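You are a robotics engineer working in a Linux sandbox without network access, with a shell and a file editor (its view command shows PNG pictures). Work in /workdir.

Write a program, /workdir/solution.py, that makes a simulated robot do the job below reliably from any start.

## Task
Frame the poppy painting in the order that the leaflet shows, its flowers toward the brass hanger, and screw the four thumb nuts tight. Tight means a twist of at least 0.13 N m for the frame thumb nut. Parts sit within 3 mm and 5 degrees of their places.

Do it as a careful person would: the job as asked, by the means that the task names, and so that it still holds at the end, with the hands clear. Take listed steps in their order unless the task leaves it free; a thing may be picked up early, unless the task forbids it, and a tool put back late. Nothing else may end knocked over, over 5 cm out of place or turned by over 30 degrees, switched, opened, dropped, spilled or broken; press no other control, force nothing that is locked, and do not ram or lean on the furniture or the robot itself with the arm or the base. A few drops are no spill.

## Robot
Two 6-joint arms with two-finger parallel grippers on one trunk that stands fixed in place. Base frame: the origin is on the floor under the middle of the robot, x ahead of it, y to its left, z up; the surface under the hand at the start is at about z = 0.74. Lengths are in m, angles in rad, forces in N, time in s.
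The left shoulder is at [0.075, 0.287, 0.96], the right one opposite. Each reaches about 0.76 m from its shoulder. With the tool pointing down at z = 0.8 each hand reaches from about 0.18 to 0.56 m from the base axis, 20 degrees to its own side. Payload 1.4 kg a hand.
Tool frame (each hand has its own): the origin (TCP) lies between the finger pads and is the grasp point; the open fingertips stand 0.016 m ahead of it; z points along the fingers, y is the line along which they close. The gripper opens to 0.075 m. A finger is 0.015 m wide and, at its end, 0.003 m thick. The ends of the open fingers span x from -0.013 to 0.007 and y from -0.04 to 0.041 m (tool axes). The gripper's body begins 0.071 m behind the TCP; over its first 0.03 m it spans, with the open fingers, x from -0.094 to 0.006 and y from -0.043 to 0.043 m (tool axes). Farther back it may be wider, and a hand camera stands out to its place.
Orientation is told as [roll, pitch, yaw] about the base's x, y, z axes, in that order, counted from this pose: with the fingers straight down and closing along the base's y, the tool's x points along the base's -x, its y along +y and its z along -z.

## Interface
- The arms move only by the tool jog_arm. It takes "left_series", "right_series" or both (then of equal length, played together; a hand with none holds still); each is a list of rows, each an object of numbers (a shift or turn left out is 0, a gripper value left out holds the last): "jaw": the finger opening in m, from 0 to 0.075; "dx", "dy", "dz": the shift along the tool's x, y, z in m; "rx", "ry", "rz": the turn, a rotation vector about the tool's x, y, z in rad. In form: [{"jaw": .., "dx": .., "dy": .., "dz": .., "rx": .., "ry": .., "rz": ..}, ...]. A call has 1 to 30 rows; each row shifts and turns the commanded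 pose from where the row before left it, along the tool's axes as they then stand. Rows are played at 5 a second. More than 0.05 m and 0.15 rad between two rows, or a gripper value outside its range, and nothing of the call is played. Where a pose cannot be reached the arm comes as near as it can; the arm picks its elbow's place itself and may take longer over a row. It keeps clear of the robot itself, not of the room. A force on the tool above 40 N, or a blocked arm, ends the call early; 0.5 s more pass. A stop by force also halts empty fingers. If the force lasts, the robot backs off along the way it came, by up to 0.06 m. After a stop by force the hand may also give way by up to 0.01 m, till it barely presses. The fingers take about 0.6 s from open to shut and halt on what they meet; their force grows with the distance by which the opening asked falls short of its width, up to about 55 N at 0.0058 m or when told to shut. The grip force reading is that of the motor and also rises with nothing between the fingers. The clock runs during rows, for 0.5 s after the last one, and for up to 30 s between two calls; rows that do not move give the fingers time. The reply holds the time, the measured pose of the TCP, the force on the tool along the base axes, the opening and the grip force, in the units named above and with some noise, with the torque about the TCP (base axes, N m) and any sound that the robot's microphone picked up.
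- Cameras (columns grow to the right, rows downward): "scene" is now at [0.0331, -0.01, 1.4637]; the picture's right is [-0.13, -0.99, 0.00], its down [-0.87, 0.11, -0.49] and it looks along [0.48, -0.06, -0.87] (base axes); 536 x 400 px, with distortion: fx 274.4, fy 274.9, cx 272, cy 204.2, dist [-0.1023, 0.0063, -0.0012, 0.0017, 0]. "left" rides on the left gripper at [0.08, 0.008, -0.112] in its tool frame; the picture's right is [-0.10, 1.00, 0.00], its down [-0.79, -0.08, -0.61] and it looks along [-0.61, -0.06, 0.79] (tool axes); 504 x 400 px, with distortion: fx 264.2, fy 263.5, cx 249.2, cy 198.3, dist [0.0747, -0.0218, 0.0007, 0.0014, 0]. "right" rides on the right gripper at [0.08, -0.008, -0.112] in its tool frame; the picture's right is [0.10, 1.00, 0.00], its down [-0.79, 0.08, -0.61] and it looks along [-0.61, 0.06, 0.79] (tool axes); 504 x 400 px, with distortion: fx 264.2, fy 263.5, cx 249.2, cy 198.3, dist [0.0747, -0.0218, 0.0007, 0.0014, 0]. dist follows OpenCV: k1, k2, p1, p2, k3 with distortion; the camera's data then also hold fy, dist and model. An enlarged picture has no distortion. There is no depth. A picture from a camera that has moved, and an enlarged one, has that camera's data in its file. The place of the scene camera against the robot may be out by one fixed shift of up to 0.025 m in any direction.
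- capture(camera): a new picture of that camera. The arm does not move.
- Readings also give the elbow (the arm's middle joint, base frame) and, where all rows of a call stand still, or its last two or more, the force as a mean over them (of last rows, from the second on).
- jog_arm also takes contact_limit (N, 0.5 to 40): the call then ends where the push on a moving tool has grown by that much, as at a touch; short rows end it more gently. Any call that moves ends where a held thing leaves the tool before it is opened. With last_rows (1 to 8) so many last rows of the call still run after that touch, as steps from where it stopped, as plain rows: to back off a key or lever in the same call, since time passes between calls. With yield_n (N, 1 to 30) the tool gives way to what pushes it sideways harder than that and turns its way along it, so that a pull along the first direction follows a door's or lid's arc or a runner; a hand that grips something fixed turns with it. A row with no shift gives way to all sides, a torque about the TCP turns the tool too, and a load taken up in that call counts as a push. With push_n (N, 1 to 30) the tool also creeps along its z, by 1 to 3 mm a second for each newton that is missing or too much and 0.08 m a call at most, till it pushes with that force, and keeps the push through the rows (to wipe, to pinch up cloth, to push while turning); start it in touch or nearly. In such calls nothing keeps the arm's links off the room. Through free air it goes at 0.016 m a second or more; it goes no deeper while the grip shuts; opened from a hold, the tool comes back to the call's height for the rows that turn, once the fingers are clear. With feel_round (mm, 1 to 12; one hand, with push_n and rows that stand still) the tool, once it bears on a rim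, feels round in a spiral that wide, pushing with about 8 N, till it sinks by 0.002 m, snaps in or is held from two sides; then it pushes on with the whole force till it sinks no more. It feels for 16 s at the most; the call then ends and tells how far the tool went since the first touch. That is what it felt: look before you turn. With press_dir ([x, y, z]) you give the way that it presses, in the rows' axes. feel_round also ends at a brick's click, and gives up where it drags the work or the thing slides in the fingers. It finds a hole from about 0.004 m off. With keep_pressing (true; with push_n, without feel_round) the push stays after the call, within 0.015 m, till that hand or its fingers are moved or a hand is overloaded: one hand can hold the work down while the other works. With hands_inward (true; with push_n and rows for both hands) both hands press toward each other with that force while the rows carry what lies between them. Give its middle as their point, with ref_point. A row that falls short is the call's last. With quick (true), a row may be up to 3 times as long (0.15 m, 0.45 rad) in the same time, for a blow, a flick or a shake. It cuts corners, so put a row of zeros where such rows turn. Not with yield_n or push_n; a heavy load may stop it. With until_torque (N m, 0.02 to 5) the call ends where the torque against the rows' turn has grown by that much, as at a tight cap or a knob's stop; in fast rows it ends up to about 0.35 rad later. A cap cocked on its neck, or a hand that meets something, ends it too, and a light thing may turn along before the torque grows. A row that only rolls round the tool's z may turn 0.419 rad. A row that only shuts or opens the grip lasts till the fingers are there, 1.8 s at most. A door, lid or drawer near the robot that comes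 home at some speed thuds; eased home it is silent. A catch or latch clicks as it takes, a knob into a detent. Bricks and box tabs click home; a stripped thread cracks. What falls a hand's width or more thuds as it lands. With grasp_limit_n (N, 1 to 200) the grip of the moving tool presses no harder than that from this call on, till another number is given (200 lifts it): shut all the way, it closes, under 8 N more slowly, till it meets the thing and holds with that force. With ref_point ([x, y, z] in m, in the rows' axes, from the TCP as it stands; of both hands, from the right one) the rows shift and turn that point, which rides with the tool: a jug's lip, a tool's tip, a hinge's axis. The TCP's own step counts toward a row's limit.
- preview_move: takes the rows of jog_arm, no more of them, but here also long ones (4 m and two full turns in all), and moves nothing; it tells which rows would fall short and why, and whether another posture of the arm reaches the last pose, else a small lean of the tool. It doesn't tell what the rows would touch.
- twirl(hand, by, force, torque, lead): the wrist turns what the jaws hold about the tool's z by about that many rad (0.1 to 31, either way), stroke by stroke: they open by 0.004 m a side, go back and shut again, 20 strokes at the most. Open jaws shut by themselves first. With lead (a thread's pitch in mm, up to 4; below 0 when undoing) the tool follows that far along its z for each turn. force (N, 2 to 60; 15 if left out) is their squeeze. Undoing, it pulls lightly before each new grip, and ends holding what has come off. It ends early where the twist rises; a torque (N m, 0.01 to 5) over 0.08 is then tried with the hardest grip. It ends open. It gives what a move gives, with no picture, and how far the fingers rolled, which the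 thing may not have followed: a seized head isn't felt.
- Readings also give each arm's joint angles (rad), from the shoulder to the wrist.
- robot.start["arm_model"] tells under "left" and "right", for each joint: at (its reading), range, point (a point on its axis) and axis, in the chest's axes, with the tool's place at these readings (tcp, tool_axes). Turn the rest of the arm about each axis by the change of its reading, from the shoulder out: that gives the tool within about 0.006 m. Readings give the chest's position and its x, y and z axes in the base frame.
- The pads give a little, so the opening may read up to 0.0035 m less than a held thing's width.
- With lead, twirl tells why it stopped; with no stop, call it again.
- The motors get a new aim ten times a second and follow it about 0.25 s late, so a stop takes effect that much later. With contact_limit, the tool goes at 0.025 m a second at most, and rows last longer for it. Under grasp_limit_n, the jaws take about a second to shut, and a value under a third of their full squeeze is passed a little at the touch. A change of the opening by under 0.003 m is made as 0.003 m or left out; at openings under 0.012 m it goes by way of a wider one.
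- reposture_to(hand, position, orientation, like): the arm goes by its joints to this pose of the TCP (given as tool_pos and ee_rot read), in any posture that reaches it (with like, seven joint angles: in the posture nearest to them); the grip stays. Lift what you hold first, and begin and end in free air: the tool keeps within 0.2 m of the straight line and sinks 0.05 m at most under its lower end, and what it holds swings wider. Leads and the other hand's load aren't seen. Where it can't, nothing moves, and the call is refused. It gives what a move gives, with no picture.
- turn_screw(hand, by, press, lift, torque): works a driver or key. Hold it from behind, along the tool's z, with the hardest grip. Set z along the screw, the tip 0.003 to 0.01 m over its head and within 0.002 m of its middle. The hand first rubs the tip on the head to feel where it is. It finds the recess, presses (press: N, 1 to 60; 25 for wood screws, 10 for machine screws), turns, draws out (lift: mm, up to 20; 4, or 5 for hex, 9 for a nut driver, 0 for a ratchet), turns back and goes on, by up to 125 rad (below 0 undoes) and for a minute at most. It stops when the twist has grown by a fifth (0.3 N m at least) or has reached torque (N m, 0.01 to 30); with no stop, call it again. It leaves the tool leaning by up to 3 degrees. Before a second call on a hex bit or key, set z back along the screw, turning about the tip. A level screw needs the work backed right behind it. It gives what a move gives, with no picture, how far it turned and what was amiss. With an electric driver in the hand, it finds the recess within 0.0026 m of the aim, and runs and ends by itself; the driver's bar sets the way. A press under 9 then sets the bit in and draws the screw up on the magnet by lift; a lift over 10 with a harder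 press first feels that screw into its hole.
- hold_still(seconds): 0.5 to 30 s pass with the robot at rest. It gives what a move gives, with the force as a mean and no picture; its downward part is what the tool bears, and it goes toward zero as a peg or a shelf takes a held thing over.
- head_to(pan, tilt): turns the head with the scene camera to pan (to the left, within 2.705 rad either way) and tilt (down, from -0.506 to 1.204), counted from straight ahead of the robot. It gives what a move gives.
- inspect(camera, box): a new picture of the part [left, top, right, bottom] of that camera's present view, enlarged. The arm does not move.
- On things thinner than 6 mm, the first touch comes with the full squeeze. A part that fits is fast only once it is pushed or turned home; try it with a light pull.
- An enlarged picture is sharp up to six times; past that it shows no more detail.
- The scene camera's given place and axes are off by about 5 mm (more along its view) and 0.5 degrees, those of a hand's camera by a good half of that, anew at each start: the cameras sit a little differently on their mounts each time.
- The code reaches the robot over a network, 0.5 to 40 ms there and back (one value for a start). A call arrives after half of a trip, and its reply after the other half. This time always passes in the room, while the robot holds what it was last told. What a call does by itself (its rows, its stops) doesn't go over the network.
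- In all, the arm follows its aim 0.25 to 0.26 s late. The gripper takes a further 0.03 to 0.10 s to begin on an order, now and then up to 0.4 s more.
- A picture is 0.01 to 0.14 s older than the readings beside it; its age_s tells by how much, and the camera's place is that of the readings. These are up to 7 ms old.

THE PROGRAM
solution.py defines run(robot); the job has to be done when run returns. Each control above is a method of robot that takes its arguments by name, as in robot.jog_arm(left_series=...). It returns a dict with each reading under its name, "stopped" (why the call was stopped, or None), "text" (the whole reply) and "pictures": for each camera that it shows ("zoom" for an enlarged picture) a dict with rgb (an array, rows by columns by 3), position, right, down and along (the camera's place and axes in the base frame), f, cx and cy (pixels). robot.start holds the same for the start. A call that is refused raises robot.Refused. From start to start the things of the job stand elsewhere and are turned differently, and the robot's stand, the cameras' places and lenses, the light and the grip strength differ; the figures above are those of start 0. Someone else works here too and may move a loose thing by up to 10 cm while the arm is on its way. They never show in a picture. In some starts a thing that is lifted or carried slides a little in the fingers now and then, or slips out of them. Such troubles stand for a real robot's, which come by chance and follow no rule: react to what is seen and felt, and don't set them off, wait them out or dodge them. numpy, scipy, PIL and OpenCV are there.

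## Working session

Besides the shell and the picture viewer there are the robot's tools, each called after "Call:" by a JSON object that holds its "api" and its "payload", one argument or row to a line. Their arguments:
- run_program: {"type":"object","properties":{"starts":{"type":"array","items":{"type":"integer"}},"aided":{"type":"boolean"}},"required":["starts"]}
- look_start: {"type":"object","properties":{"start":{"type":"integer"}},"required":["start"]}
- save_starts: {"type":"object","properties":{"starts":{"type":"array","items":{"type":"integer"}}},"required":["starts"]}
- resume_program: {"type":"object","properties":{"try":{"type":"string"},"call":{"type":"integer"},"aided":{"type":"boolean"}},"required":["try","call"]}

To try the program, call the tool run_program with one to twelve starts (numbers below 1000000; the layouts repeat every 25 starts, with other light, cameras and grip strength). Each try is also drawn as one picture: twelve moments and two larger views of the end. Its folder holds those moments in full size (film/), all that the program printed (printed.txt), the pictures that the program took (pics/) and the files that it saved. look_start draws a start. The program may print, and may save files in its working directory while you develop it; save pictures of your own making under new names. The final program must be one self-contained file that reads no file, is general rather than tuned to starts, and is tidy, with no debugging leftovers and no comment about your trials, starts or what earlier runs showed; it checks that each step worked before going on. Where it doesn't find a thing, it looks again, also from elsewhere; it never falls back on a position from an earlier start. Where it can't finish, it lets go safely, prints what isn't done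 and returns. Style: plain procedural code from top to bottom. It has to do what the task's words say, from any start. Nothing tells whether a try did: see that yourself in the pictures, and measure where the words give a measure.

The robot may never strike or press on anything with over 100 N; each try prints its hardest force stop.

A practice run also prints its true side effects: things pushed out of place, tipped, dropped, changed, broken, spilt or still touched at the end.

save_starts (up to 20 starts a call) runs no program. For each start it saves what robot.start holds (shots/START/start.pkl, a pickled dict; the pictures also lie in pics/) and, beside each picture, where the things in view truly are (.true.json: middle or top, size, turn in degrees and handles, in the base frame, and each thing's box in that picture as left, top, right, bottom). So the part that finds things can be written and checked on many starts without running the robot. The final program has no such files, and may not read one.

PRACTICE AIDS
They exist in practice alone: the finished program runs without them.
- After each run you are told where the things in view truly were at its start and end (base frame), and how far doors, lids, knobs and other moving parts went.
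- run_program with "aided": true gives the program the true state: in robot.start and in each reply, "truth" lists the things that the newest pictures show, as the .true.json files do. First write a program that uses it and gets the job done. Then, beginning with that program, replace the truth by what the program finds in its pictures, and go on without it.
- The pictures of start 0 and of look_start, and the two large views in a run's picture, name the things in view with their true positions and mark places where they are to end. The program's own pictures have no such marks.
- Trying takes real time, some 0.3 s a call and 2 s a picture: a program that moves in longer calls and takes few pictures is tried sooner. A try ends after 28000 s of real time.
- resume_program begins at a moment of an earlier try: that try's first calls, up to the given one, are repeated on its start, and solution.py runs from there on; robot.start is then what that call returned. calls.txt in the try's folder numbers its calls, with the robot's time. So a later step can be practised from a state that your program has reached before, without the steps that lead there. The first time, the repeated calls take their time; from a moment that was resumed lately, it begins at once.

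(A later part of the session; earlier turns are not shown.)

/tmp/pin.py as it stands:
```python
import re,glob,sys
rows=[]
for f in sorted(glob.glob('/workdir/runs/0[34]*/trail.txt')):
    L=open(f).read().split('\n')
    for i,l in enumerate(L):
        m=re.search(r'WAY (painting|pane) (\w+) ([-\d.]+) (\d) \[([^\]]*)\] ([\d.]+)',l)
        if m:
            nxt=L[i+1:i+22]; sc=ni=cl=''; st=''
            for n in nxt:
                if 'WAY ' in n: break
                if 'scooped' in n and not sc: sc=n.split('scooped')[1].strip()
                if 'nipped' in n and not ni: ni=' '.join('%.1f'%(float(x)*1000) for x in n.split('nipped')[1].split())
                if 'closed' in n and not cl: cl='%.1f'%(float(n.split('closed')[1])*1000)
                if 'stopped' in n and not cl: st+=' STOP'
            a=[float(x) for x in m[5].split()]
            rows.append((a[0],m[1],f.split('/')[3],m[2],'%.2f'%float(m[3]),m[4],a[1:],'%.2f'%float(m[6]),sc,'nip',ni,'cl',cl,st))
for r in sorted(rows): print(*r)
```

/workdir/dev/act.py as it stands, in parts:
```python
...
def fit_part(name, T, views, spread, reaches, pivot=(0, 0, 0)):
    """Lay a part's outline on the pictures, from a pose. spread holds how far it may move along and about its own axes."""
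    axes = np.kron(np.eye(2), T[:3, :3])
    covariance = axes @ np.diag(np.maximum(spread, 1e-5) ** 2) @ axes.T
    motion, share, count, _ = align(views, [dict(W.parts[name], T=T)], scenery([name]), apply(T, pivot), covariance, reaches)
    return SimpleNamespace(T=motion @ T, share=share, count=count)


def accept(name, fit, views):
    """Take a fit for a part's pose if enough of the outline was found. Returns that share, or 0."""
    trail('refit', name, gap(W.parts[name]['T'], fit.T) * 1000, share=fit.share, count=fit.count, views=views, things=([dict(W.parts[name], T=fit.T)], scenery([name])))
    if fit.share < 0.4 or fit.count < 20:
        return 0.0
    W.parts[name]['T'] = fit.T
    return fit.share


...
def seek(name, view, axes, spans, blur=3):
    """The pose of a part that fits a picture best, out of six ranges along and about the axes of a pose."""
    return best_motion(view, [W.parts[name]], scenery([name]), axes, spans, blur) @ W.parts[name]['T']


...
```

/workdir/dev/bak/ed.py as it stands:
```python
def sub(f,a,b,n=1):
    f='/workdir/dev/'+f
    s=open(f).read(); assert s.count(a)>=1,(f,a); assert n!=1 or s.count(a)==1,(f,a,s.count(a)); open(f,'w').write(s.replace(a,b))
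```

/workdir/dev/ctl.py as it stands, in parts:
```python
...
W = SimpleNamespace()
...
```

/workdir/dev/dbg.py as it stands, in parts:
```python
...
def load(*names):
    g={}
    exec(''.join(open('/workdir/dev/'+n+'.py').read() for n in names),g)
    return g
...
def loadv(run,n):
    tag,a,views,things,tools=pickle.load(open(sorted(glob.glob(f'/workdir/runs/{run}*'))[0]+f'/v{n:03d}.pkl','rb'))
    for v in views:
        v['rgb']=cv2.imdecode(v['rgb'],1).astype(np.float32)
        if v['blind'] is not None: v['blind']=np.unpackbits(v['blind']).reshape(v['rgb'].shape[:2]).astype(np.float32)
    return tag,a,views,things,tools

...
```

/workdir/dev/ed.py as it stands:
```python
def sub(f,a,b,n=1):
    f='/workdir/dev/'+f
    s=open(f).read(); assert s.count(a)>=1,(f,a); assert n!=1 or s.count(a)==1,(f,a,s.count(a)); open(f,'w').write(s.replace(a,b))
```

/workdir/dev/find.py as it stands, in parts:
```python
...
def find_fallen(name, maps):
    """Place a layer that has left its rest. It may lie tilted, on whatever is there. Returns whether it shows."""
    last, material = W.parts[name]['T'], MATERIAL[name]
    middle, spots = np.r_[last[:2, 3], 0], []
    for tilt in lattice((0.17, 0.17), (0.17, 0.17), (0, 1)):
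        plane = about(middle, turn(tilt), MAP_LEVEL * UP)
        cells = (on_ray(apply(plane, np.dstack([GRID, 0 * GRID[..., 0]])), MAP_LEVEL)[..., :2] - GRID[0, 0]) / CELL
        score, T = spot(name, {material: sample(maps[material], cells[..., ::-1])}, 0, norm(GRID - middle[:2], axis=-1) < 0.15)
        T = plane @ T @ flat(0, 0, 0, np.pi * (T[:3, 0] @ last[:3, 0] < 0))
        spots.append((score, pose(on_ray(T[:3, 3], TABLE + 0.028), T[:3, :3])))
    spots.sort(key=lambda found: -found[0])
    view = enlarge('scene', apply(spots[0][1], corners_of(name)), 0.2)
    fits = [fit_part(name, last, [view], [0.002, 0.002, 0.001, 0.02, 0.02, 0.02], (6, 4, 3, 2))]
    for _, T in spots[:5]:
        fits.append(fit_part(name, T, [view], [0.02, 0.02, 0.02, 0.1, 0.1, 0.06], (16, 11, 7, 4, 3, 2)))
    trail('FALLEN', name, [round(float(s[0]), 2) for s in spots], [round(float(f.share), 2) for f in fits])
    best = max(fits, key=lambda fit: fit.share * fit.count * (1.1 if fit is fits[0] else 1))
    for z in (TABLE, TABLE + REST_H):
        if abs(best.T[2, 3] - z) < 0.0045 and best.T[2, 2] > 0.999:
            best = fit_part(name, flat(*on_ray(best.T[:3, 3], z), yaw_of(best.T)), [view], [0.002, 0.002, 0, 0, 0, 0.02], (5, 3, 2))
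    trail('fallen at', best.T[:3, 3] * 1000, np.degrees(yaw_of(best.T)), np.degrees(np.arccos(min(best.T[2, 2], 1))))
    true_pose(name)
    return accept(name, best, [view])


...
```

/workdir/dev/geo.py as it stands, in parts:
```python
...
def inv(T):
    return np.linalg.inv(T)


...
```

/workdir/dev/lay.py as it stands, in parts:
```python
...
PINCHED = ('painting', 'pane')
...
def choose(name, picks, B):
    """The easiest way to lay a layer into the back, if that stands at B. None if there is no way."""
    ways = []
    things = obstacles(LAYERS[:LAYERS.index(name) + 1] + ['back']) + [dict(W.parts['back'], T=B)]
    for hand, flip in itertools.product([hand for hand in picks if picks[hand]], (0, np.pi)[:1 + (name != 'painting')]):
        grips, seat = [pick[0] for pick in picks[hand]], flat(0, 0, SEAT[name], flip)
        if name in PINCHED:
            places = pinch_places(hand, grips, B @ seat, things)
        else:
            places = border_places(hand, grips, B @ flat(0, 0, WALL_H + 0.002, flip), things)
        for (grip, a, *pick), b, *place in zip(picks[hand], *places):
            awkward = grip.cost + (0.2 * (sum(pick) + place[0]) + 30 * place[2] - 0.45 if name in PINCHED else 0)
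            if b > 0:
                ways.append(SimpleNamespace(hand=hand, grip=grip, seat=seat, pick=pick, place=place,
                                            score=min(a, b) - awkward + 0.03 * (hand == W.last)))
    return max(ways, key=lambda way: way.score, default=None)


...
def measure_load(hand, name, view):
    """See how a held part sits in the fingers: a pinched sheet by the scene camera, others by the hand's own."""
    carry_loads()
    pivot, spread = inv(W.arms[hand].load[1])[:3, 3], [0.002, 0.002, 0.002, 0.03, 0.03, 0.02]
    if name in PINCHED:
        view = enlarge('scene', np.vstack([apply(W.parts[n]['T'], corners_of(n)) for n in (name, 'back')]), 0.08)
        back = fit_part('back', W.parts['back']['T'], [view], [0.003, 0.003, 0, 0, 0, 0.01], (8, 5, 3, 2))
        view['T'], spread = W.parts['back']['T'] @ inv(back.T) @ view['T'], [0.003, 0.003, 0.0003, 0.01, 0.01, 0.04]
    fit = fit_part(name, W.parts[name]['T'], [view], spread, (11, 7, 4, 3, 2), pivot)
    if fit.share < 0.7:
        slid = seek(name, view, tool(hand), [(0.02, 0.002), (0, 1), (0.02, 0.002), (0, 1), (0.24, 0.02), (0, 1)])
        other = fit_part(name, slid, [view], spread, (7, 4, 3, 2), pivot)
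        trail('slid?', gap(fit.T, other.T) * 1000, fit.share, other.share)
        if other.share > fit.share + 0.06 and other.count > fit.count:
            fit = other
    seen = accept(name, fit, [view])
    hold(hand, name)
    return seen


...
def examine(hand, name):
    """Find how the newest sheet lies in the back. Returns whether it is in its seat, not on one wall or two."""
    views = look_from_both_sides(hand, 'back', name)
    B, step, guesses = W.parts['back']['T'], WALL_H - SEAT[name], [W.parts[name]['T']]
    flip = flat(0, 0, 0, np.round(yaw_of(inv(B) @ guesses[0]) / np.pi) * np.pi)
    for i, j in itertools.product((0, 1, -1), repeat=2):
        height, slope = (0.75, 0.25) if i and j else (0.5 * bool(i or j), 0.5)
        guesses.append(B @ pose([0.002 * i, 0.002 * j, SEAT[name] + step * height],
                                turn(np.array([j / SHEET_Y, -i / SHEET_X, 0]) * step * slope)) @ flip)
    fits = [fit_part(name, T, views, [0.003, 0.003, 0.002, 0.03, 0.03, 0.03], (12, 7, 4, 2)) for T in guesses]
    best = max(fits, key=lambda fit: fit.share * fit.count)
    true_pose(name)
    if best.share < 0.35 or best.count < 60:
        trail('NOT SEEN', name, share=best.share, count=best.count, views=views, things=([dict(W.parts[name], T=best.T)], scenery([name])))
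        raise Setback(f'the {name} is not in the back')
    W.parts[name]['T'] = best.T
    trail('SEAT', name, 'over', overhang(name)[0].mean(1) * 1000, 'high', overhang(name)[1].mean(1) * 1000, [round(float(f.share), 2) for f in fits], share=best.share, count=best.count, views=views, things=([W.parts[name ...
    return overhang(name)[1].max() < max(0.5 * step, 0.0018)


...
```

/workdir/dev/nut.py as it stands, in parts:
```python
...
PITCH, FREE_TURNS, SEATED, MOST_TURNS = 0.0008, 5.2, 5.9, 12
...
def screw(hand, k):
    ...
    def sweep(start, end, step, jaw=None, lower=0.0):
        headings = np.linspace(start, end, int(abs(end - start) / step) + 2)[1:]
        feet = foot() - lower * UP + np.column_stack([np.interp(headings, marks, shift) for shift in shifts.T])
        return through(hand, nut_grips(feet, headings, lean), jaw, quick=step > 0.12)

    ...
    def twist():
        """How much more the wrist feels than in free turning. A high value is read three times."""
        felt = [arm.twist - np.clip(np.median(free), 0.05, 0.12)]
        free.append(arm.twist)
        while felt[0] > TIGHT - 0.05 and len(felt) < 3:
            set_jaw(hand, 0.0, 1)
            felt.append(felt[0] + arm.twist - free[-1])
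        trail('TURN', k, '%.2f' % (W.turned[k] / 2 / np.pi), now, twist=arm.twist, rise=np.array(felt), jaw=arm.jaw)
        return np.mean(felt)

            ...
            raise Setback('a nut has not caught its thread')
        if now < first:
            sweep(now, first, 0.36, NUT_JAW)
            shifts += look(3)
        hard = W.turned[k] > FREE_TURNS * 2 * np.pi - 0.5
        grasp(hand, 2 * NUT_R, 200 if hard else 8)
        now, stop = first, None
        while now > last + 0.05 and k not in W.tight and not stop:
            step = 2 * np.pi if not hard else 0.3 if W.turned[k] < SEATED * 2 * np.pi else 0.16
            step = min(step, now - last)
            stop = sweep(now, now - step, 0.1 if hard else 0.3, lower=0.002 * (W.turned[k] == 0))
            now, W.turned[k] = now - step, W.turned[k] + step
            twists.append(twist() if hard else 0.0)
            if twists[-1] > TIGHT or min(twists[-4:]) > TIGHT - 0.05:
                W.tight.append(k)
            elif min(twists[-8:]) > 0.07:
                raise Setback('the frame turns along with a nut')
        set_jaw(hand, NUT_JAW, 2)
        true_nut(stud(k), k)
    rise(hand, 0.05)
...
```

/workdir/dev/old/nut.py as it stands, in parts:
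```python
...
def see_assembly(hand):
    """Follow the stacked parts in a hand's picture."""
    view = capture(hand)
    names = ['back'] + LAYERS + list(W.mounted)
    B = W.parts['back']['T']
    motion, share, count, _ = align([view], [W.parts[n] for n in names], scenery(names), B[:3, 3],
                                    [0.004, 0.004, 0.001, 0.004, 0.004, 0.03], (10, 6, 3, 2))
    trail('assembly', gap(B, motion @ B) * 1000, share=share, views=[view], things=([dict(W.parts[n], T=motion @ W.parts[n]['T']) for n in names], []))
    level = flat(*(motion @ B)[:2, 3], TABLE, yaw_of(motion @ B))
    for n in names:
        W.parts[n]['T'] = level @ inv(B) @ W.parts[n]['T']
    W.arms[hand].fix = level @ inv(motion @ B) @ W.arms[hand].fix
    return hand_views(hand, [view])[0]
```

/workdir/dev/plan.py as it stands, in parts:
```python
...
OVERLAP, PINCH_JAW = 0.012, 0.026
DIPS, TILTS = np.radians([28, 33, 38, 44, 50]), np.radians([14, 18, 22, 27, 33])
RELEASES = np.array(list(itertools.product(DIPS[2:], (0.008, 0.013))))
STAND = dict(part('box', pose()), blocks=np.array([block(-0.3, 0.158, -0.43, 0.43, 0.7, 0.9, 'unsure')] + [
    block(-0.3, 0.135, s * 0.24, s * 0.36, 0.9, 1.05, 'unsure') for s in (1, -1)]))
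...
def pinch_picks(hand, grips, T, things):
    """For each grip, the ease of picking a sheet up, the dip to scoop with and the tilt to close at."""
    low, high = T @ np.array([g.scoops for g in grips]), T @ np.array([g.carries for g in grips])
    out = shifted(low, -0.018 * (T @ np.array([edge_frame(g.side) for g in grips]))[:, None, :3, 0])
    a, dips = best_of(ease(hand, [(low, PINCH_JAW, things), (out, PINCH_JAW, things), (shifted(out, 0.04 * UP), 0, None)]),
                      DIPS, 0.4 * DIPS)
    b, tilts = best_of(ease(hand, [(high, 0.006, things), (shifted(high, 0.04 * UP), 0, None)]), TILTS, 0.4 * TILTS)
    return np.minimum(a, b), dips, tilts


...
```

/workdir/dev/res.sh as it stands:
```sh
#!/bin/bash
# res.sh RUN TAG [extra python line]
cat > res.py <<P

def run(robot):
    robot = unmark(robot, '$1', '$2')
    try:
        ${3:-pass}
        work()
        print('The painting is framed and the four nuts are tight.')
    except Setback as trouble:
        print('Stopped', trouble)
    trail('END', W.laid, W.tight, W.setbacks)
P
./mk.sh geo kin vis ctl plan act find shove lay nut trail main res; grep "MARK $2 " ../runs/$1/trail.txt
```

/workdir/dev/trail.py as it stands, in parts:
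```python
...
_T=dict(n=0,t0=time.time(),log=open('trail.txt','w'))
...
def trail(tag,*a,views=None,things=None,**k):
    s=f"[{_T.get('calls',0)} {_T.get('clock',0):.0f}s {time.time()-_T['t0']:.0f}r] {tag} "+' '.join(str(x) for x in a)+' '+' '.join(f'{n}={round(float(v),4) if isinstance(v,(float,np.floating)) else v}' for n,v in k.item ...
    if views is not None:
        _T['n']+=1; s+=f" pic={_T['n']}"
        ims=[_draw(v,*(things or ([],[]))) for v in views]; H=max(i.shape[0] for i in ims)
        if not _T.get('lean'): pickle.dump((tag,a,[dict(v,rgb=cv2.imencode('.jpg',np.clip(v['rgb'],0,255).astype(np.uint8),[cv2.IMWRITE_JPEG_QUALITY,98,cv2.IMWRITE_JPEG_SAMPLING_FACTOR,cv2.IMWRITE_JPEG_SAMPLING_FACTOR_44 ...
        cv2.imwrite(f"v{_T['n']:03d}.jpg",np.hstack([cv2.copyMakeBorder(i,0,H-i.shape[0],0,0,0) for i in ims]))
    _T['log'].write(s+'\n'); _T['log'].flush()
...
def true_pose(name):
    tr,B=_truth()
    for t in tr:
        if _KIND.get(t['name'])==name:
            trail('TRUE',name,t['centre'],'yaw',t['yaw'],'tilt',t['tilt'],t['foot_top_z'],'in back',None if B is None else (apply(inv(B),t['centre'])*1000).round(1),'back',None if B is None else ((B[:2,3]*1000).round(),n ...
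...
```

View /workdir/runs/045_start121/v001.jpg

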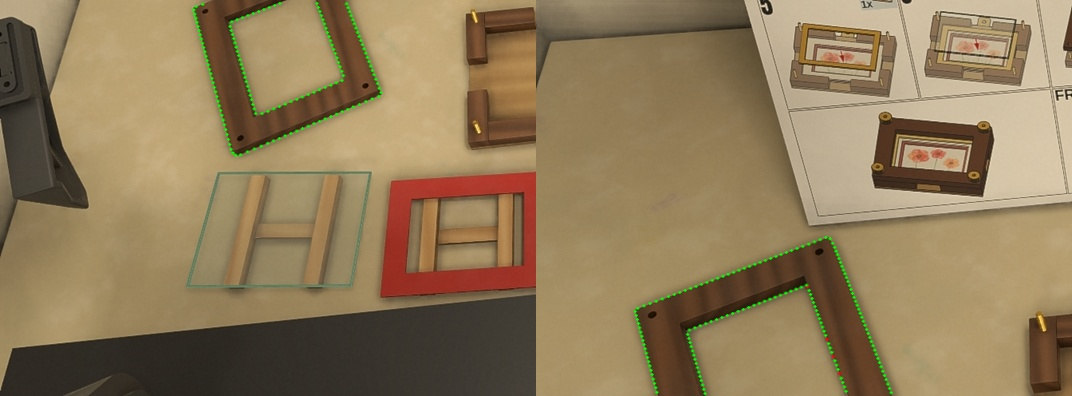

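```bash
cd /workdir/runs; sed -n 209,222p 045_start121/trail.txt | cut -c1-250; for r in 040_start106 040_start113 045_start120 038_start111; do echo $r; grep -B1 -A2 "stopped" $r/trail.txt | grep -A3 -B1 "scooped\|nipped" | cut -c1-250 | head -12; done; sed -n 152,160p 045_start121/calls.txt | cut -c1-330; python3 /tmp/pin.py | awk '$1<44' | cut -c1-200 | tail -50
```

```text
[148 284s 416r] WAY pane right 0.8343872155911556 0 [50.   14.   22.   44.    0.46] 0.08000000000000002 
[148 284s 416r] travel right [277.39 210.44 805.48] lift=0.03 room=0.002 margin=0.5656
[150 293s 420r] locate right share=0.6124 count=113 off=[ 0.42 -0.12 -0.31 -5.15 -2.93 -2.75] pic=107
[150 293s 420r] refit pane [ 0.12  0.1   0.    0.    0.   -0.05] share=0.6286 count=112 pic=108
[150 293s 421r] locate right share=0.6057 count=108 off=[ 0.14  0.25 -0.19 -0.26 -0.15  0.04] pic=109
[150 293s 421r] refit pane [-0.27  0.37  0.    0.    0.    1.73] share=0.64 count=114 pic=110
[150 293s 422r] locate right share=0.6171 count=110 off=[ 0.11  0.62 -0.49 -1.6  -0.48 -0.29] pic=111
[152 295s 424r] locate right share=0.6202 count=129 off=[-1.19 -0.07 -0.19  2.16  1.97  0.49] pic=112
[155 298s 426r] locate right share=0.6606 count=147 off=[ 0.53 -0.49  0.02  1.42  0.42  1.03] pic=113
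[155 298s 426r] scooped [-0.18  1.36  0.79 -4.86 -1.53  2.87] 
[157 301s 429r] stopped right why=stopped in row 4 (right hand): the held thing left the tool; the commanded pose is now the measured one
[157 301s 429r] nipped 0.0 0.016301043111130523 
[159 305s 432r] closed 0.0 
[159 305s 432r] SETBACK the fingers missed the pane 
040_start106
[44 74s 99r] nipped 0.0151 0.01730104311113052 
[45 76s 101r] stopped right why=stopped in row 5 (right hand): the held thing left the tool; the commanded pose is now the measured one
[47 82s 104r] closed 0.0 
[47 82s 104r] SETBACK the fingers missed the painting 
040_start113
045_start120
[181 341s 487r] nipped 0.0116 0.013588265297684888 
[182 343s 489r] stopped left why=stopped in row 5 (left hand): the held thing left the tool; the commanded pose is now the measured one
[184 345s 492r] closed 0.0017 
[186 347s 494r] travel left [438.35  85.46 851.46] lift=0.0 room=0.002 margin=0.6223
038_start111
[301 576s 863r] nipped 0.0133 0.013588265297684888 
[302 578s 866r] stopped right why=stopped in row 5 (right hand): the held thing left the tool; the commanded pose is now the measured one
[304 583s 873r] closed 0.0019 
[306 585s 875r] refit pane [-2.61 -0.5  -0.11 -1.86  9.6  10.07] share=0.9493 count=431 pic=243
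152 295.0 s capture
153 296.4 s jog_arm
154 298.0 s jog_arm
155 298.0 s capture
156 299.2 s jog_arm
157 301.0 s jog_arm
158 303.8 s jog_arm
159 305.1 s jog_arm
160 306.4 s jog_arm
28.0 pane 040_start107 left 0.88 0 [22.0, 22.0, 44.0, 0.46] 0.08 [ 0.57 -0.95  2.45 -3.97 -6.14 -2.49] nip 8.4 8.4 cl 1.9 
28.0 pane 040_start112 right 0.85 0 [14.0, 14.0, 44.0, 0.46] 0.16 [-2.03  1.21  0.51  6.06 -0.43  2.12] nip 7.9 8.4 cl 1.8 
28.0 pane 040_start116 right 1.02 0 [14.0, 22.0, 44.0, 0.46] 0.00 [-3.05 -0.89 -1.01 -8.7   0.95  5.93] nip 8.4 8.4 cl 1.7 
28.0 pane 045_start107 left 0.89 0 [27.0, 22.0, 44.0, 0.46] 0.08 [  2.04  -0.05   1.49  -1.26 -12.25   0.87] nip 5.7 8.4 cl 1.6 
28.0 pane 045_start116 right 1.02 0 [14.0, 22.0, 44.0, 0.46] 0.00 [-2.27  0.92 -0.37 -7.3   0.63  7.58] nip 6.4 8.4 cl 1.7 
33.0 painting 038_start108 right 0.98 2 [22.0, 14.0, 44.0, 0.46] 0.00 [ 0.35 -0.1   0.54 -4.07 -6.32 -2.02] nip 5.7 10.8 cl 2.1 
33.0 painting 038_start109 right 0.95 2 [22.0, 27.0, 44.0, 0.46] 0.00 [  1.     0.05  -0.23 -10.21  -0.47  -0.11] nip 7.9 10.8 cl 2.2 
33.0 painting 040_start115 left 0.92 1 [14.0, 22.0, 44.0, 0.46] 0.08 [  0.24  -1.77   1.47  -8.17   0.08 -12.4 ] nip 7.2 10.8 cl 2.2 
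33.0 painting 040_start116 right 0.88 2 [33.0, 14.0, 44.0, 0.46] 0.08 [ 0.22 -0.4   1.41 -4.64 -7.59  1.2 ] nip 6.2 10.8 cl 2.2 
33.0 painting 040_start118 right 0.94 1 [27.0, 27.0, 44.0, 0.46] 0.00 [-0.8   0.39  2.05  2.06  0.49  3.6 ] nip 6.0 10.8 cl 2.1 
33.0 painting 045_start116 right 0.88 2 [33.0, 14.0, 44.0, 0.46] 0.08 [-1.77  1.52  0.04  2.79 -2.82  7.29] nip 7.0 10.8 cl 2.2 
33.0 pane 032_start2 right 1.03 0 [14.0, 14.0, 44.0, 0.46] 0.00 [-1.62  2.01  1.05 -2.64 -3.82 -5.49] nip 6.8 9.8 cl 1.9 
33.0 pane 038_start103 left 0.81 0 [27.0, 18.0, 44.0, 0.46] 0.16 [  0.61  -0.56   1.66   1.76 -12.2   -3.19] nip 7.2 9.8 cl 1.6 
33.0 pane 038_start106 right 0.93 0 [14.0, 18.0, 44.0, 0.46] 0.08 [ 0.39  0.42 -0.05 -0.02  4.83  2.69] nip 6.3 9.8 cl 1.6 
33.0 pane 038_start109 right 0.50 0 [14.0, 22.0, 44.0, 0.74] 0.32 [ 0.36  0.39  0.23  4.05  1.55 -1.13] nip 10.1 9.8 cl 1.7 
33.0 pane 038_start110 right 1.01 0 [14.0, 18.0, 44.0, 0.46] 0.00 [ 1.4   0.24  2.16  5.52 -7.5  -5.74] nip 0.2 9.8 cl 0.2 
33.0 pane 038_start110 right 1.01 0 [14.0, 18.0, 44.0, 0.46] 0.00 [-0.59 -0.35 -0.42 -4.42  7.96  2.23] nip 7.2 9.8 cl 1.8 
33.0 pane 040_start106 right 0.93 0 [14.0, 18.0, 44.0, 0.46] 0.08 [-1.3   0.24 -0.74 -2.49  5.55  6.49] nip 7.2 9.8 cl 1.6 
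33.0 pane 040_start113 right 1.00 0 [14.0, 22.0, 44.0, 0.46] 0.00 [-0.38  3.02  2.46  1.77 -9.82 -1.88] nip 9.4 9.8 cl 1.8 
33.0 pane 040_start114 right 0.98 0 [14.0, 27.0, 44.0, 0.46] 0.00 [-1.32  1.24 -1.7  -0.57 -3.84  2.54] nip 8.8 9.8 cl 1.7 
33.0 pane 045_start122 right 0.89 0 [14.0, 22.0, 44.0, 0.46] 0.08 [ 0.14  1.61  1.31 -3.79 -3.65  5.43] nip 9.8 9.8 cl 1.7 
33.0 pane 045_start123 right 0.22 0 [14.0, 18.0, 38.0, 0.46] 0.26 [ 0.82  1.29  2.22  5.1  -2.43 -0.63] nip 5.8 9.8 cl 1.9 
33.0 pane 045_start127 right 1.02 0 [14.0, 14.0, 44.0, 0.46] 0.00 [  1.56   1.89   0.59   1.92 -11.11  -4.78] nip 9.6 9.8 cl 1.8 
33.0 pane 045_start128 left 0.81 0 [27.0, 18.0, 44.0, 0.46] 0.16 [-1.    0.52  1.37  1.55 -7.02  1.39] nip 9.7 9.8 cl 1.8 
38.0 painting 032_start2 right 0.95 1 [27.0, 18.0, 44.0, 0.46] 0.00 [ 1.02 -0.4   0.75 -2.57 10.4  -8.23] nip 10.9 12.4 cl 2.2 
38.0 painting 032_start21 right 0.97 2 [22.0, 18.0, 44.0, 0.46] 0.00 [ 2.06 -1.25  1.78  0.23  0.11 -5.  ] nip 6.3 12.4 cl 2.1 
38.0 painting 032_start24 right 0.92 1 [33.0, 22.0, 44.0, 0.46] 0.00 [ 1.44  1.59 -0.54  1.53  0.25  3.34] nip 10.0 12.4 cl 2.2 
38.0 painting 038_start100 left 0.79 0 [18.0, 14.0, 38.0, 0.46] 0.18 [ 1.1  -5.85 -5.12  3.79  9.93  7.15] nip 10.8 12.4 cl 2.2 
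38.0 painting 038_start103 right 0.96 2 [18.0, 22.0, 44.0, 0.46] 0.00 [-0.5  -0.19 -1.22 -5.92  3.19 -2.73] nip 7.6 12.4 cl 2.2 
38.0 painting 038_start110 right 0.77 2 [27.0, 14.0, 44.0, 0.46] 0.16 [  0.5   -1.15   2.4  -10.04 -12.13   3.18] nip 11.1 12.4 cl 2.2 
38.0 painting 038_start111 right 0.94 1 [27.0, 22.0, 44.0, 0.46] 0.00 [ 1.66  0.75  1.21  0.93  4.23 -3.74] nip 6.7 12.4 cl 2.2 
38.0 painting 040_start113 right 0.93 1 [33.0, 18.0, 44.0, 0.46] 0.00 [-0.58  0.39 -1.62  1.19  9.46 -2.18] nip 5.9 12.4 cl 2.2 
38.0 painting 045_start121 right 0.95 2 [22.0, 18.0, 44.0, 0.46] 0.00 [ 1.57 -0.02  2.4  -4.26 -6.59  2.36] nip 11.0 12.4 cl 2.2 
38.0 painting 045_start122 right 0.97 1 [22.0, 18.0, 44.0, 0.46] 0.00 [ 2.63 -1.32  0.06  6.69  7.4   8.51] nip 12.0 12.4 cl 2.2 
38.0 painting 045_start124 right 0.92 1 [33.0, 22.0, 44.0, 0.46] 0.00 [-0.37  0.17 -0.14 -2.98  6.5   2.04] nip 12.2 12.4 cl 2.3 
38.0 painting 045_start125 left 0.79 0 [18.0, 14.0, 38.0, 0.46] 0.18 [-0.74 -5.14 -3.79  6.7   7.96 17.87] nip 9.6 12.4 cl 2.3 
38.0 painting 045_start127 right 0.95 1 [27.0, 18.0, 44.0, 0.46] 0.00 [-0.55 -0.25 -1.64 -5.55  8.35  1.77] nip 7.9 12.4 cl 2.2 
38.0 painting 045_start128 right 0.97 2 [18.0, 22.0, 44.0, 0.46] 0.00 [ -0.87   3.75  -1.31 -11.48  11.58  -0.56] nip 8.1 12.4 cl 2.2 
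38.0 pane 032_start24 right 0.98 0 [14.0, 22.0, 44.0, 0.46] 0.00 [ 1.09  0.91  0.93  5.99 -7.44  0.98] nip 9.4 11.4 cl 1.7 
38.0 pane 038_start101 right 0.18 0 [18.0, 14.0, 44.0, 0.46] 0.08 [ -1.05  16.02 -36.3  -19.05   6.87   2.94] nip 0.0 11.4 cl 0.0  STOP STOP STOP STOP STOP STOP
38.0 pane 038_start101 right 0.59 0 [18.0, 14.0, 44.0, 0.46] 0.18 [-8.46  3.42 -3.51  2.77  8.99 21.26] nip 6.7 11.4 cl 1.5 
38.0 pane 038_start104 right 0.90 0 [14.0, 14.0, 44.0, 0.46] 0.08 [-0.74  2.78 -1.37 -3.4   0.69  7.1 ] nip 9.4 11.4 cl 1.6 
38.0 pane 038_start105 right 0.98 0 [14.0, 14.0, 44.0, 0.46] 0.00 [-0.75  1.34 -0.61 -2.99 -4.31  2.62] nip 11.6 11.4 cl 1.8 
38.0 pane 040_start105 right 0.98 0 [14.0, 14.0, 44.0, 0.46] 0.00 [-0.43 -0.27 -0.2   1.67 -2.58  3.92] nip 10.6 11.4 cl 1.8 
38.0 pane 040_start115 right 0.90 0 [14.0, 14.0, 44.0, 0.46] 0.08 [-2.18  1.41  0.43  2.04  6.67  3.11] nip 11.3 11.4 cl 1.7 
38.0 pane 040_start117 right 0.98 0 [14.0, 14.0, 44.0, 0.46] 0.00 [-6.42 -0.56 -2.24 -8.17  7.89  3.47] nip 4.6 11.4 cl 1.9 
38.0 pane 045_start119 left 0.90 0 [22.0, 14.0, 44.0, 0.46] 0.08 [ 0.69 -0.7   1.   -7.7  -6.94  1.49] nip 7.5 11.4 cl 1.5 
38.0 pane 045_start124 right 0.88 0 [14.0, 22.0, 44.0, 0.46] 0.10 [-0.43  2.12  2.25 -0.54 -4.96  0.29] nip 8.0 11.4 cl 1.7 
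38.0 pane 045_start125 right 0.98 0 [14.0, 22.0, 44.0, 0.46] 0.00 [-1.55  1.07  0.21 -5.77  3.61  2.61] nip 6.4 11.4 cl 1.7 
38.0 pane 045_start126 right 0.69 0 [18.0, 14.0, 44.0, 0.46] 0.28 [ -9.73   7.32  -9.55 -29.35  17.11  15.48] nip 0.0 11.4 cl 0.0 
```

```bash
cd /workdir/dev; cat /tmp/tight.py; python3 /tmp/tight.py 045_start128 | cut -c1-420; python3 /tmp/tight.py 045_start123 | cut -c1-420; cat t50.py | head -30; grep -n "def best_motion" -A32 vis.py
```

```text
import re,glob,sys
for f in sorted(glob.glob('/workdir/runs/%s*/trail.txt'%sys.argv[1])):
    L=open(f).read().split('\n'); print(f.split('/')[3])
    cur=[];tr=[]
    for l in L:
        if ' TURN ' in l:
            m=re.search(r'TURN \d ([\d.]+) .*twist=([-\d.]+) rise=\[([^\]]*)\]',l); cur.append((m[1],'/'.join('%d'%round(100*float(x)) for x in m[3].split())))
        if 'TRUE nut ' in l:
            m=re.search(r'yaw ([-\d.]+).*back \[(.*)\] ([-\d.]+)',l); tr.append((float(m[1]),m[2],float(m[3])))
            if cur: cur.append((None,'|%d|'%float(m[3])))
        if '_tight' in l:
            print('  ',cur[-2][0],'back',tr[0][2],tr[-1][2],' '.join(c[1] for c in cur[-14:])); cur=[];tr=[]
045_start128
   6.24 back -136.0 -177.0 6 5 11 26/19/16 18/18/14 18/14/9 17/14/16 |-153| 9 22/17/13 25/18/15 -15 28/22/20 |-177|
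   6.16 back -177.0 171.0 4 5 -1 4 1 4 1 5 10 24/16/18 |-176| 19/9/14 26/21/21 |171|
   6.18 back 69.0 56.0 3 -1 7 -5 0 1 7 14 22/18/15 |70| 25/20/15 22/20/18 25/19/19 |56|
   6.52 back 56.0 55.0 -2 -8 1 2 -2 2 0 1 2 1 1 14 30/19/14 |55|
045_start123
   6.34 back 60.0 15.0 3 6 11 |57| 18/15/13 13 18/15/10 16/14/9 13 13 25/14/15 15 35/21/16 |15|
   6.15 back 15.0 11.0 -8 0 1 -3 1 |14| -3 -1 2 8 12 22/19/17 42/30/26 |11|
   6.21 back -120.0 -130.0 0 3 0 7 -1 16/10/8 22/14/13 5 |-124| 6 11 20/18/16 32/23/21 |-130|
   6.16 back -130.0 -129.0 -4 -3 4 -2 1 0 -1 0 0 17/11/4 |-128| 18/14/15 30/25/24 |-129|
from dbg import *
import re
g=load('geo','kin','vis','ctl','plan','act','find','shove','lay','nut')
g['trail']=lambda *a,**k:None
W=g['W']
for run in sys.argv[1:]:
  for d in sorted(glob.glob(f'/workdir/runs/{run}*')):
    L=open(d+'/trail.txt').read().split('\n'); out=[]
    for i,l in enumerate(L):
        m=re.search(r'refit (pane|painting) \[.*pic=(\d+)',l)
        if not m: continue
        tag,a,views,things,tools=loadv(d.split('/')[-1],int(m[2]))
        v=views[0]
        if v['src'][1]!='scene' or len(views)>1 or not ('over' in L[i+1] or 'locate' in L[i+1]) or 'spot' in L[i-1]: continue
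        back=[t for t in things[1] if t['kind']=='back']
        if not back: continue
        W.parts={'back':back[0],'x':things[0][0]}
        f0=g['fit_part']('back',back[0]['T'],[v],[0.003,0.003,0,0,0,0.01],(3,2))
        T=g['seek']('back',v,back[0]['T'],[(0.016,0.002)]*2+[(0,1)]*3+[(0.04,0.02)],3)
        f=g['fit_part']('back',T,[v],[0.003,0.003,0,0,0,0.01],(8,5,3,2))
        e=g['gap'](back[0]['T'],f.T)*1000
        out.append('%s%s %.2f/%.2f (%.1f %.1f %.0f)'%(m[1][:4],m[2],f0.share,f.share,e[0],e[1],e[5]))
    print(d.split('/')[-1],' | '.join(out),flush=True)
293:def best_motion(view, movers, others, axes, spans, blur):
294-    """The rigid motion whose outline fits the picture best, out of six ranges along and about the axes of a pose."""
295-    X, n, step = outline(view, movers, others)
296-    if len(X) < 8:
297-        return np.eye(4)
298-    motions, pivot = lattice(*spans) @ np.kron(np.eye(2), axes[:3, :3].T), axes[:3, 3]
299-    pick = np.unique(np.linspace(0, len(X) - 1, 220).astype(int))
300-    X, n, step = X[pick] - pivot, n[pick], step[pick]
301-    image = np.log(cv2.GaussianBlur(view['rgb'], (0, 0), blur / 2) + 4)
302-    scores = []
303-    for chunk in np.array_split(motions, len(motions) // 1500 + 1):
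304-        R = Rotation.from_rotvec(chunk[:, 3:]).as_matrix()
305-        uv = project(view, X @ R.transpose(0, 2, 1) + pivot + chunk[:, None, :3])
306-        change = sample(image, uv + blur * n) - sample(image, uv - blur * n)
307-        strength = np.minimum(likeness(change, step) / 0.7, 1) * in_view(view, uv)
308-        if view['blind'] is not None:
309-            strength *= sample(view['blind'], uv + blur * n) + sample(view['blind'], uv - blur * n) < 0.5
310-        scores.append(strength.mean(1))
311-    best = motions[np.concatenate(scores).argmax()]
312-    return about(pivot, turn(best[3:]), best[:3])
313-
314-
315-def find_disc(view, T, radius, reach):
316-    """The middle of a disc that differs from what lies round it, sought in the level plane of T, and its contrast."""
317-    step, half = radius / 14, int((reach + 1.5 * radius) / radius * 14)
318-    a, b = np.meshgrid(*[np.arange(-half, half + 1) * step] * 2)
319-    image = np.log(sample(view['rgb'], project(view, apply(T, np.stack([a, b, 0 * a], -1)))) + 6)
320-    i, j = np.meshgrid(*[np.arange(-18, 19)] * 2)
321-    r, sector = np.hypot(i, j) - 14, (np.arctan2(j, i) % (2 * np.pi) / (np.pi / 4)).astype(int)
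322-    band = -r * np.exp(-r * r / 3.0)
323-    steps = []
324-    for k in range(8):
325-        inside, outside = np.maximum(band, 0) * (sector == k), np.maximum(-band, 0) * (sector == k)
```

```bash
cd /workdir/dev; cat > e60.py <<'E'
from ed import sub
sub('plan.py',"""DIPS, TILTS = np.radians([28, 33, 38, 44, 50]), np.radians([14, 18, 22, 27, 33])
""","""DIPS, TILTS = np.radians([28, 33, 38, 44, 50]), np.radians([14, 18, 22, 27, 33])
DIP_COSTS = np.array([0, 0.03, 0.07, 0.3, 0.8])
""")
sub('plan.py',"DIPS, 0.4 * DIPS)","DIPS, DIP_COSTS)")
sub('lay.py',"""            awkward = grip.cost + (0.2 * (sum(pick) + place[0]) + 30 * place[2] - 0.45 if name in PINCHED else 0)
""","""            awkward = grip.cost
            if name in PINCHED:
                awkward += np.interp(pick[0], DIPS, DIP_COSTS) + 0.2 * (pick[1] + place[0]) + 30 * place[2] - 0.37
""")
sub('lay.py',"""        back = fit_part('back', W.parts['back']['T'], [view], [0.003, 0.003, 0, 0, 0, 0.01], (8, 5, 3, 2))
        view['T'], spread = W.parts['back']['T'] @ inv(back.T) @ view['T'], [0.003, 0.003, 0.0003, 0.01, 0.01, 0.04]
""","""        B = W.parts['back']['T']
        back = max((fit_part('back', T, [view], [0.003, 0.003, 0, 0, 0, 0.01], (8, 5, 3, 2))
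                    for T in (B, seek('back', view, B, [(0.016, 0.002)] * 2 + [(0, 1)] * 3 + [(0.04, 0.02)]))), key=support)
        view['T'], spread = B @ inv(back.T) @ view['T'], [0.003, 0.003, 0.0003, 0.01, 0.01, 0.04]
""")
sub('act.py',"""def accept(name, fit, views):""","""def support(fit):
    return fit.share * fit.count


def accept(name, fit, views):""")
sub('find.py',"key=lambda fit: fit.share * fit.count * (1.1","key=lambda fit: support(fit) * (1.1")
sub('lay.py',"""    best = max(fits, key=lambda fit: fit.share * fit.count)
    true_pose(name)
""","""    best = max(fits, key=support)
    true_pose(name)
""")
sub('nut.py',"""            step = 2 * np.pi if not hard else 0.3 if W.turned[k] < SEATED * 2 * np.pi else 0.16
            step = min(step, now - last)
            stop = sweep(now, now - step, 0.1 if hard else 0.3, lower=0.002 * (W.turned[k] == 0))
""","""            seating = W.turned[k] > SEATED * 2 * np.pi
            step = min(0.16 if seating else 0.3 if hard else np.inf, now - last)
            stop = sweep(now, now - step, 0.1 if hard else 0.3, lower=0.005 if seating else 0.002 * (W.turned[k] == 0))
""")
sub('nut.py',"rise=np.array(felt), jaw=arm.jaw)","rise=np.array(felt), jaw=arm.jaw, F=_T['last'][hand + '_contact_force'])")
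E
python3 e60.py; ./res.sh 045_start128 nut0_on; grep -n "examine\|SEAT pane\|NUDGE\|TRUE pane" ../runs/045_start123/trail.txt | cut -c1-300
```

```text
[298 524s 738r] MARK nut0_on call 298 
285:[207 397s 562r] TRUE pane [0.426, 0.158, 0.786] yaw -120.0 tilt 17 [0.763, 0.809] in back [ 9.8  5.  46. ] back (array([425., 147.]), 60.0) 
300:[218 414s 585r] TRUE pane [0.43, 0.161, 0.765] yaw -117.0 tilt 0 [0.763, 0.766] in back [14.4  3.  25. ] back (array([425., 147.]), 60.0) 
301:[218 414s 585r] SEAT pane over [ 3.28 -2.69 -5.43  0.58] high [3.53 3.51 3.57 3.59] [0.5, 0.5, 0.5, 0.49, 0.49, 0.5, 0.49, 0.49, 0.49, 0.49] share=0.4978 count=342 pic=162
302:[218 414s 586r] NUDGE pane right 0 0.011773965864758023 1.14 
323:[235 445s 622r] TRUE pane [0.43, 0.161, 0.765] yaw -117.0 tilt 0 [0.763, 0.766] in back [14.4  3.  25. ] back (array([425., 147.]), 60.0) 
324:[235 445s 622r] SEAT pane over [ 3.91 -2.65 -6.07  0.54] high [3.54 3.51 3.57 3.6 ] [0.51, 0.5, 0.5, 0.51, 0.51, 0.5, 0.51, 0.5, 0.5, 0.5] share=0.5075 count=341 pic=180
325:[235 445s 623r] NUDGE pane right 0 0.012444006099376455 1.14 
346:[252 477s 659r] TRUE pane [0.43, 0.161, 0.765] yaw -117.0 tilt 0 [0.763, 0.766] in back [14.4  3.  25. ] back (array([425., 147.]), 60.0) 
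347:[252 477s 659r] SEAT pane over [ 3.91 -2.65 -6.07  0.54] high [3.57 3.49 3.52 3.59] [0.5, 0.5, 0.5, 0.49, 0.49, 0.5, 0.49, 0.49, 0.5, 0.5] share=0.4993 count=334 pic=198
348:[252 477s 660r] NUDGE pane right 0 0.012417022734091395 1.14 
367:[269 508s 692r] TRUE pane [0.43, 0.161, 0.765] yaw -117.0 tilt 0 [0.763, 0.766] in back [14.4  3.  25. ] back (array([425., 147.]), 60.0) 
368:[269 508s 693r] SEAT pane over [ 3.79 -2.61 -5.95  0.5 ] high [3.55 3.5  3.55 3.61] [0.51, 0.51, 0.51, 0.51, 0.51, 0.51, 0.51, 0.51, 0.51, 0.51] share=0.5149 count=345 pic=214
369:[269 508s 693r] NUDGE pane right 0 0.012300567608326065 1.14 
390:[286 538s 722r] TRUE pane [0.43, 0.161, 0.765] yaw -117.0 tilt 0 [0.763, 0.766] in back [14.4  3.  25. ] back (array([425., 147.]), 60.0) 
391:[286 538s 722r] SEAT pane over [ 3.7  -2.64 -5.86  0.53] high [3.51 3.47 3.54 3.58] [0.51, 0.51, 0.51, 0.51, 0.51, 0.51, 0.51, 0.5, 0.5, 0.51] share=0.5126 count=346 pic=232
392:[286 538s 722r] NUDGE pane right 0 0.01220833993595703 1.14 
413:[303 569s 756r] TRUE pane [0.43, 0.161, 0.765] yaw -117.0 tilt 0 [0.763, 0.766] in back [14.4  3.  25. ] back (array([425., 147.]), 60.0) 
414:[303 569s 756r] SEAT pane over [ 4.05 -2.65 -6.21  0.54] high [3.58 3.53 3.56 3.62] [0.5, 0.5, 0.5, 0.5, 0.5, 0.5, 0.5, 0.5, 0.5, 0.5] share=0.503 count=337 pic=250
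428:[316 581s 788r] TRUE pane [0.43, 0.161, 0.765] yaw -117.0 tilt 0 [0.763, 0.766] in back [14.4  3.  25. ] back (array([425., 147.]), 60.0) 
440:[320 581s 795r] NUDGE pane left 2 0.023847553260215197 0.94 
462:[341 630s 852r] TRUE pane [0.422, 0.148, 0.763] yaw -120.0 tilt 2 [0.76, 0.766] in back [-0.8  3.4 23. ] back (array([425., 147.]), 60.0) 
486:[352 659s 875r] TRUE pane [0.422, 0.148, 0.763] yaw -120.0 tilt 2 [0.76, 0.766] in back [-0.8  3.4 23. ] back (array([425., 147.]), 60.0) 
487:[352 659s 875r] SEAT pane over [-0.32 -4.03 -1.68  2.02] high [2.07 0.98 1.44 2.53] [0.53, 0.52, 0.53, 0.51, 0.52, 0.53, 0.51, 0.51, 0.52, 0.5] share=0.5314 count=275 pic=292
488:[352 659s 875r] NUDGE pane left 3 0.008025532932484727 1.14 
506:[367 689s 904r] TRUE pane [0.425, 0.146, 0.761] yaw -120.0 tilt 0 [0.76, 0.762] in back [-1.1 -0.2 21. ] back (array([425., 147.]), 60.0) 
507:[367 689s 904r] SEAT pane over [-0.93 -0.85 -1.07 -1.16] high [-0.14  0.13 -0.36 -0.63] [0.77, 0.75, 0.74, 0.74, 0.74, 0.74, 0.74, 0.76, 0.74, 0.74] share=0.7614 count=384 pic=307
```

```bash
cd /workdir/dev; cat > e61.py <<'E'
from ed import sub
sub('lay.py',"""    fits = [fit_part(name, T, views, [0.003, 0.003, 0.002, 0.03, 0.03, 0.03], (12, 7, 4, 2)) for T in guesses]
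    best = max(fits, key=support)
""","""    spread, reaches = [0.003, 0.003, 0.002, 0.03, 0.03, 0.03], (12, 7, 4, 2)
    best = max((fit_part(name, T, views, spread, reaches) for T in guesses), key=support)
    if best.share < 0.65:
        W.parts[name]['T'] = best.T
        guesses = [seek(name, view, best.T, [(0.022, 0.001)] * 2 + [(0, 1)] * 3 + [(0.09, 0.03)], 4) for view in views]
        best = max([best] + [fit_part(name, T, views, spread, reaches) for T in guesses], key=support)
""")
sub('lay.py',"[round(float(f.share), 2) for f in fits], share=best.share, count=best.count, views=views, things=([W.parts[name]]","share=best.share, count=best.count, views=views, things=([W.parts[name]]")
E
python3 e61.py; cat > t52.py <<'E'
from dbg import *
import re,time
g=load('geo','kin','vis','ctl','plan','act','find','shove','lay','nut')
g['trail']=lambda *a,**k:None
g['true_pose']=lambda *a,**k:None
W=g['W']
for run in sys.argv[1:]:
  for d in sorted(glob.glob(f'/workdir/runs/{run}*')):
    L=open(d+'/trail.txt').read().split('\n')
    for i,l in enumerate(L):
        m=re.search(r'SEAT (pane|painting|red|cream|gilt) .*share=([\d.]+).*pic=(\d+)',l)
        if not m or float(m[2])>0.65: continue
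        tag,a,views,things,tools=loadv(d.split('/')[-1],int(m[3]))
        name=m[1]
        W.parts={('back' if t['kind']=='back' else str(k)):t for k,t in enumerate(things[1])}; W.parts[name]=things[0][0]
        before=g['in_back'](name,np.zeros(3))*1000
        g['look_from_both_sides']=lambda *a:views
        t=time.time()
        r=g['examine']('right',name)
        print(d.split('/')[-1],name,m[2],before.round(1),'->',(g['in_back'](name,np.zeros(3))*1000).round(1),r,re.search(r'in back (\[.*?\])',L[i-1])[1] if 'in back' in L[i-1] else '','%.1f'%(time.time()-t),flush=True)
E
python3 t52.py 045 040
```

```text
045_start107 red 0.5671 [ 0.2 -0.6 10.7] -> [ 0.2 -0.6 10.7] True [-0.1 -0.2 12. ] 2.3
045_start107 gilt 0.5788 [-0.7 -0.2 15.5] -> [-0.9 -0.2 15.5] True [-0.9 -0.3 18. ] 2.4
045_start116 red 0.6308 [0.1 0.5 9.3] -> [0.2 0.5 9.2] True [ 0.4  1.  12. ] 2.3
045_start119 red 0.5499 [-0.8 -0.7  9. ] -> [-0.7 -0.7  9.1] True [-1.  -0.6 12. ] 2.3
045_start120 red 0.6227 [-0.7 -0.1  9.1] -> [-0.6 -0.1  9. ] True [-0.8 -0.  12. ] 2.3
045_start120 gilt 0.5933 [-0.9  0.2 19.3] -> [-0.9  0.4 18.2] False [-0.8  1.  22. ] 2.5
045_start121 red 0.6464 [-0.4 -0.6  8.8] -> [-0.4 -0.6  8.8] True [-0.2 -1.  12. ] 1.1
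045_start123 red 0.646 [ 0.5  0.8 10.3] -> [0.6 0.6 9. ] True [ 0.7  0.8 12. ] 2.5
045_start123 pane 0.4978 [-4.4  1.6 23.6] -> [15.   2.5 23.6] False [14.4  3.  25. ] 2.7
045_start123 pane 0.5075 [-5.   1.6 23.6] -> [15.   2.5 23.6] False [14.4  3.  25. ] 2.7
045_start123 pane 0.4993 [-5.   1.6 23.5] -> [15.   2.5 23.6] False [14.4  3.  25. ] 2.5
045_start123 pane 0.5149 [-4.9  1.6 23.6] -> [15.   2.5 23.6] False [14.4  3.  25. ] 2.6
045_start123 pane 0.5126 [-4.8  1.6 23.5] -> [15.   2.5 23.5] False [14.4  3.  25. ] 2.6
045_start123 pane 0.503 [-5.1  1.6 23.6] -> [14.9  2.5 23.6] False [14.4  3.  25. ] 2.5
045_start123 pane 0.5314 [-0.7  3.  21.8] -> [-0.6  3.  21.8] False [-0.8  3.4 23. ] 2.4
045_start124 red 0.6183 [0.4 0.1 9.1] -> [0.4 0.1 9.1] True [ 0.6 -0.  12. ] 2.4
045_start125 red 0.5957 [0.5 0.8 8.9] -> [0.6 0.8 8.9] True [ 0.6  1.  12. ] 2.3
045_start125 gilt 0.6191 [ 8.  -1.4 20.1] -> [ 8.1 -1.4 20.1] False [ 8.7 -1.6 23. ] 2.4
045_start128 red 0.5336 [0.6 0.6 9.5] -> [0.4 0.6 9.6] True [ 1.6  0.7 12. ] 2.3
045_start128 gilt 0.5731 [-6.1 -5.5 21.1] -> [-6.  -5.5 21.2] False [-6.1 -5.8 25. ] 2.4
040_start101 red 0.6486 [-0.4 -0.   8.8] -> [-0.5 -0.   8.8] True [-0.5 -0.2 12. ] 2.3
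040_start105 red 0.575 [-0.7  0.6  9. ] -> [-0.7  0.6  9. ] True [-0.  1. 12.] 2.3
040_start106 red 0.5907 [-0.  -0.1 22.8] -> [-0.  -0.1 22.8] False [ 0.2  0.  25. ] 2.3
040_start106 red 0.4833 [-0.1  0.9 22.9] -> [-0.1  0.9 22.9] False [ 0.2  1.  25. ] 2.4
040_start106 red 0.6427 [-0.1 -0.3  9.2] -> [-0.2 -0.3  9.2] True [ 0.2  0.  12. ] 2.3
040_start107 red 0.5601 [-0.6 -0.5 10.7] -> [-0.6 -0.5 10.7] True [-0.9 -1.3 12. ] 2.4
040_start107 gilt 0.5078 [-1.1  0.3 19.4] -> [-1.   0.5 19.2] False [-1.1 -0.3 23. ] 2.6
040_start107 gilt 0.5821 [ 0.1  0.4 15.4] -> [ 0.2  0.4 15.4] True [-0.1 -0.2 18. ] 2.5
040_start112 red 0.5944 [-0.5  0.6  9.2] -> [-0.5  0.6  9.2] True [-0.5 -0.  12. ] 2.4
040_start112 gilt 0.5542 [-0.7  0.6 18.6] -> [-0.7  0.6 18.6] False [-1.5  0.1 22. ] 2.3
040_start113 red 0.6265 [0.5 0.2 9.1] -> [0.4 0.1 9.3] True [ 0.8 -0.  12. ] 2.5
040_start115 red 0.5843 [-0.2  0.7 10.4] -> [-0.3  0.7 10.4] True [-0.2  0.  12. ] 2.4
040_start115 gilt 0.5308 [-0.8  0.7 18.5] -> [-0.8  0.6 18.6] False [-1.2  0.  22. ] 2.4
040_start116 red 0.6111 [ 0.6 -0.  10.5] -> [ 0.6 -0.  10.6] True [ 0.6  0.  12. ] 2.4
040_start117 red 0.5965 [-0.3  0.7  9. ] -> [-0.3  0.7  9.1] True [-1.   0.6 12. ] 2.4
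040_start117 gilt 0.5795 [-1.6  0.4 18.5] -> [-1.7  0.4 18.5] False [-1.   0.6 22. ] 2.5
040_start118 red 0.5442 [-0.6  0.2 10.5] -> [-0.5  0.2 10.4] True [-0.2  0.6 12. ] 2.6
040_start118 gilt 0.6307 [-2.4  0.6 18.6] -> [-2.4  0.5 18.7] False [-2.4  1.1 22. ] 2.5
```

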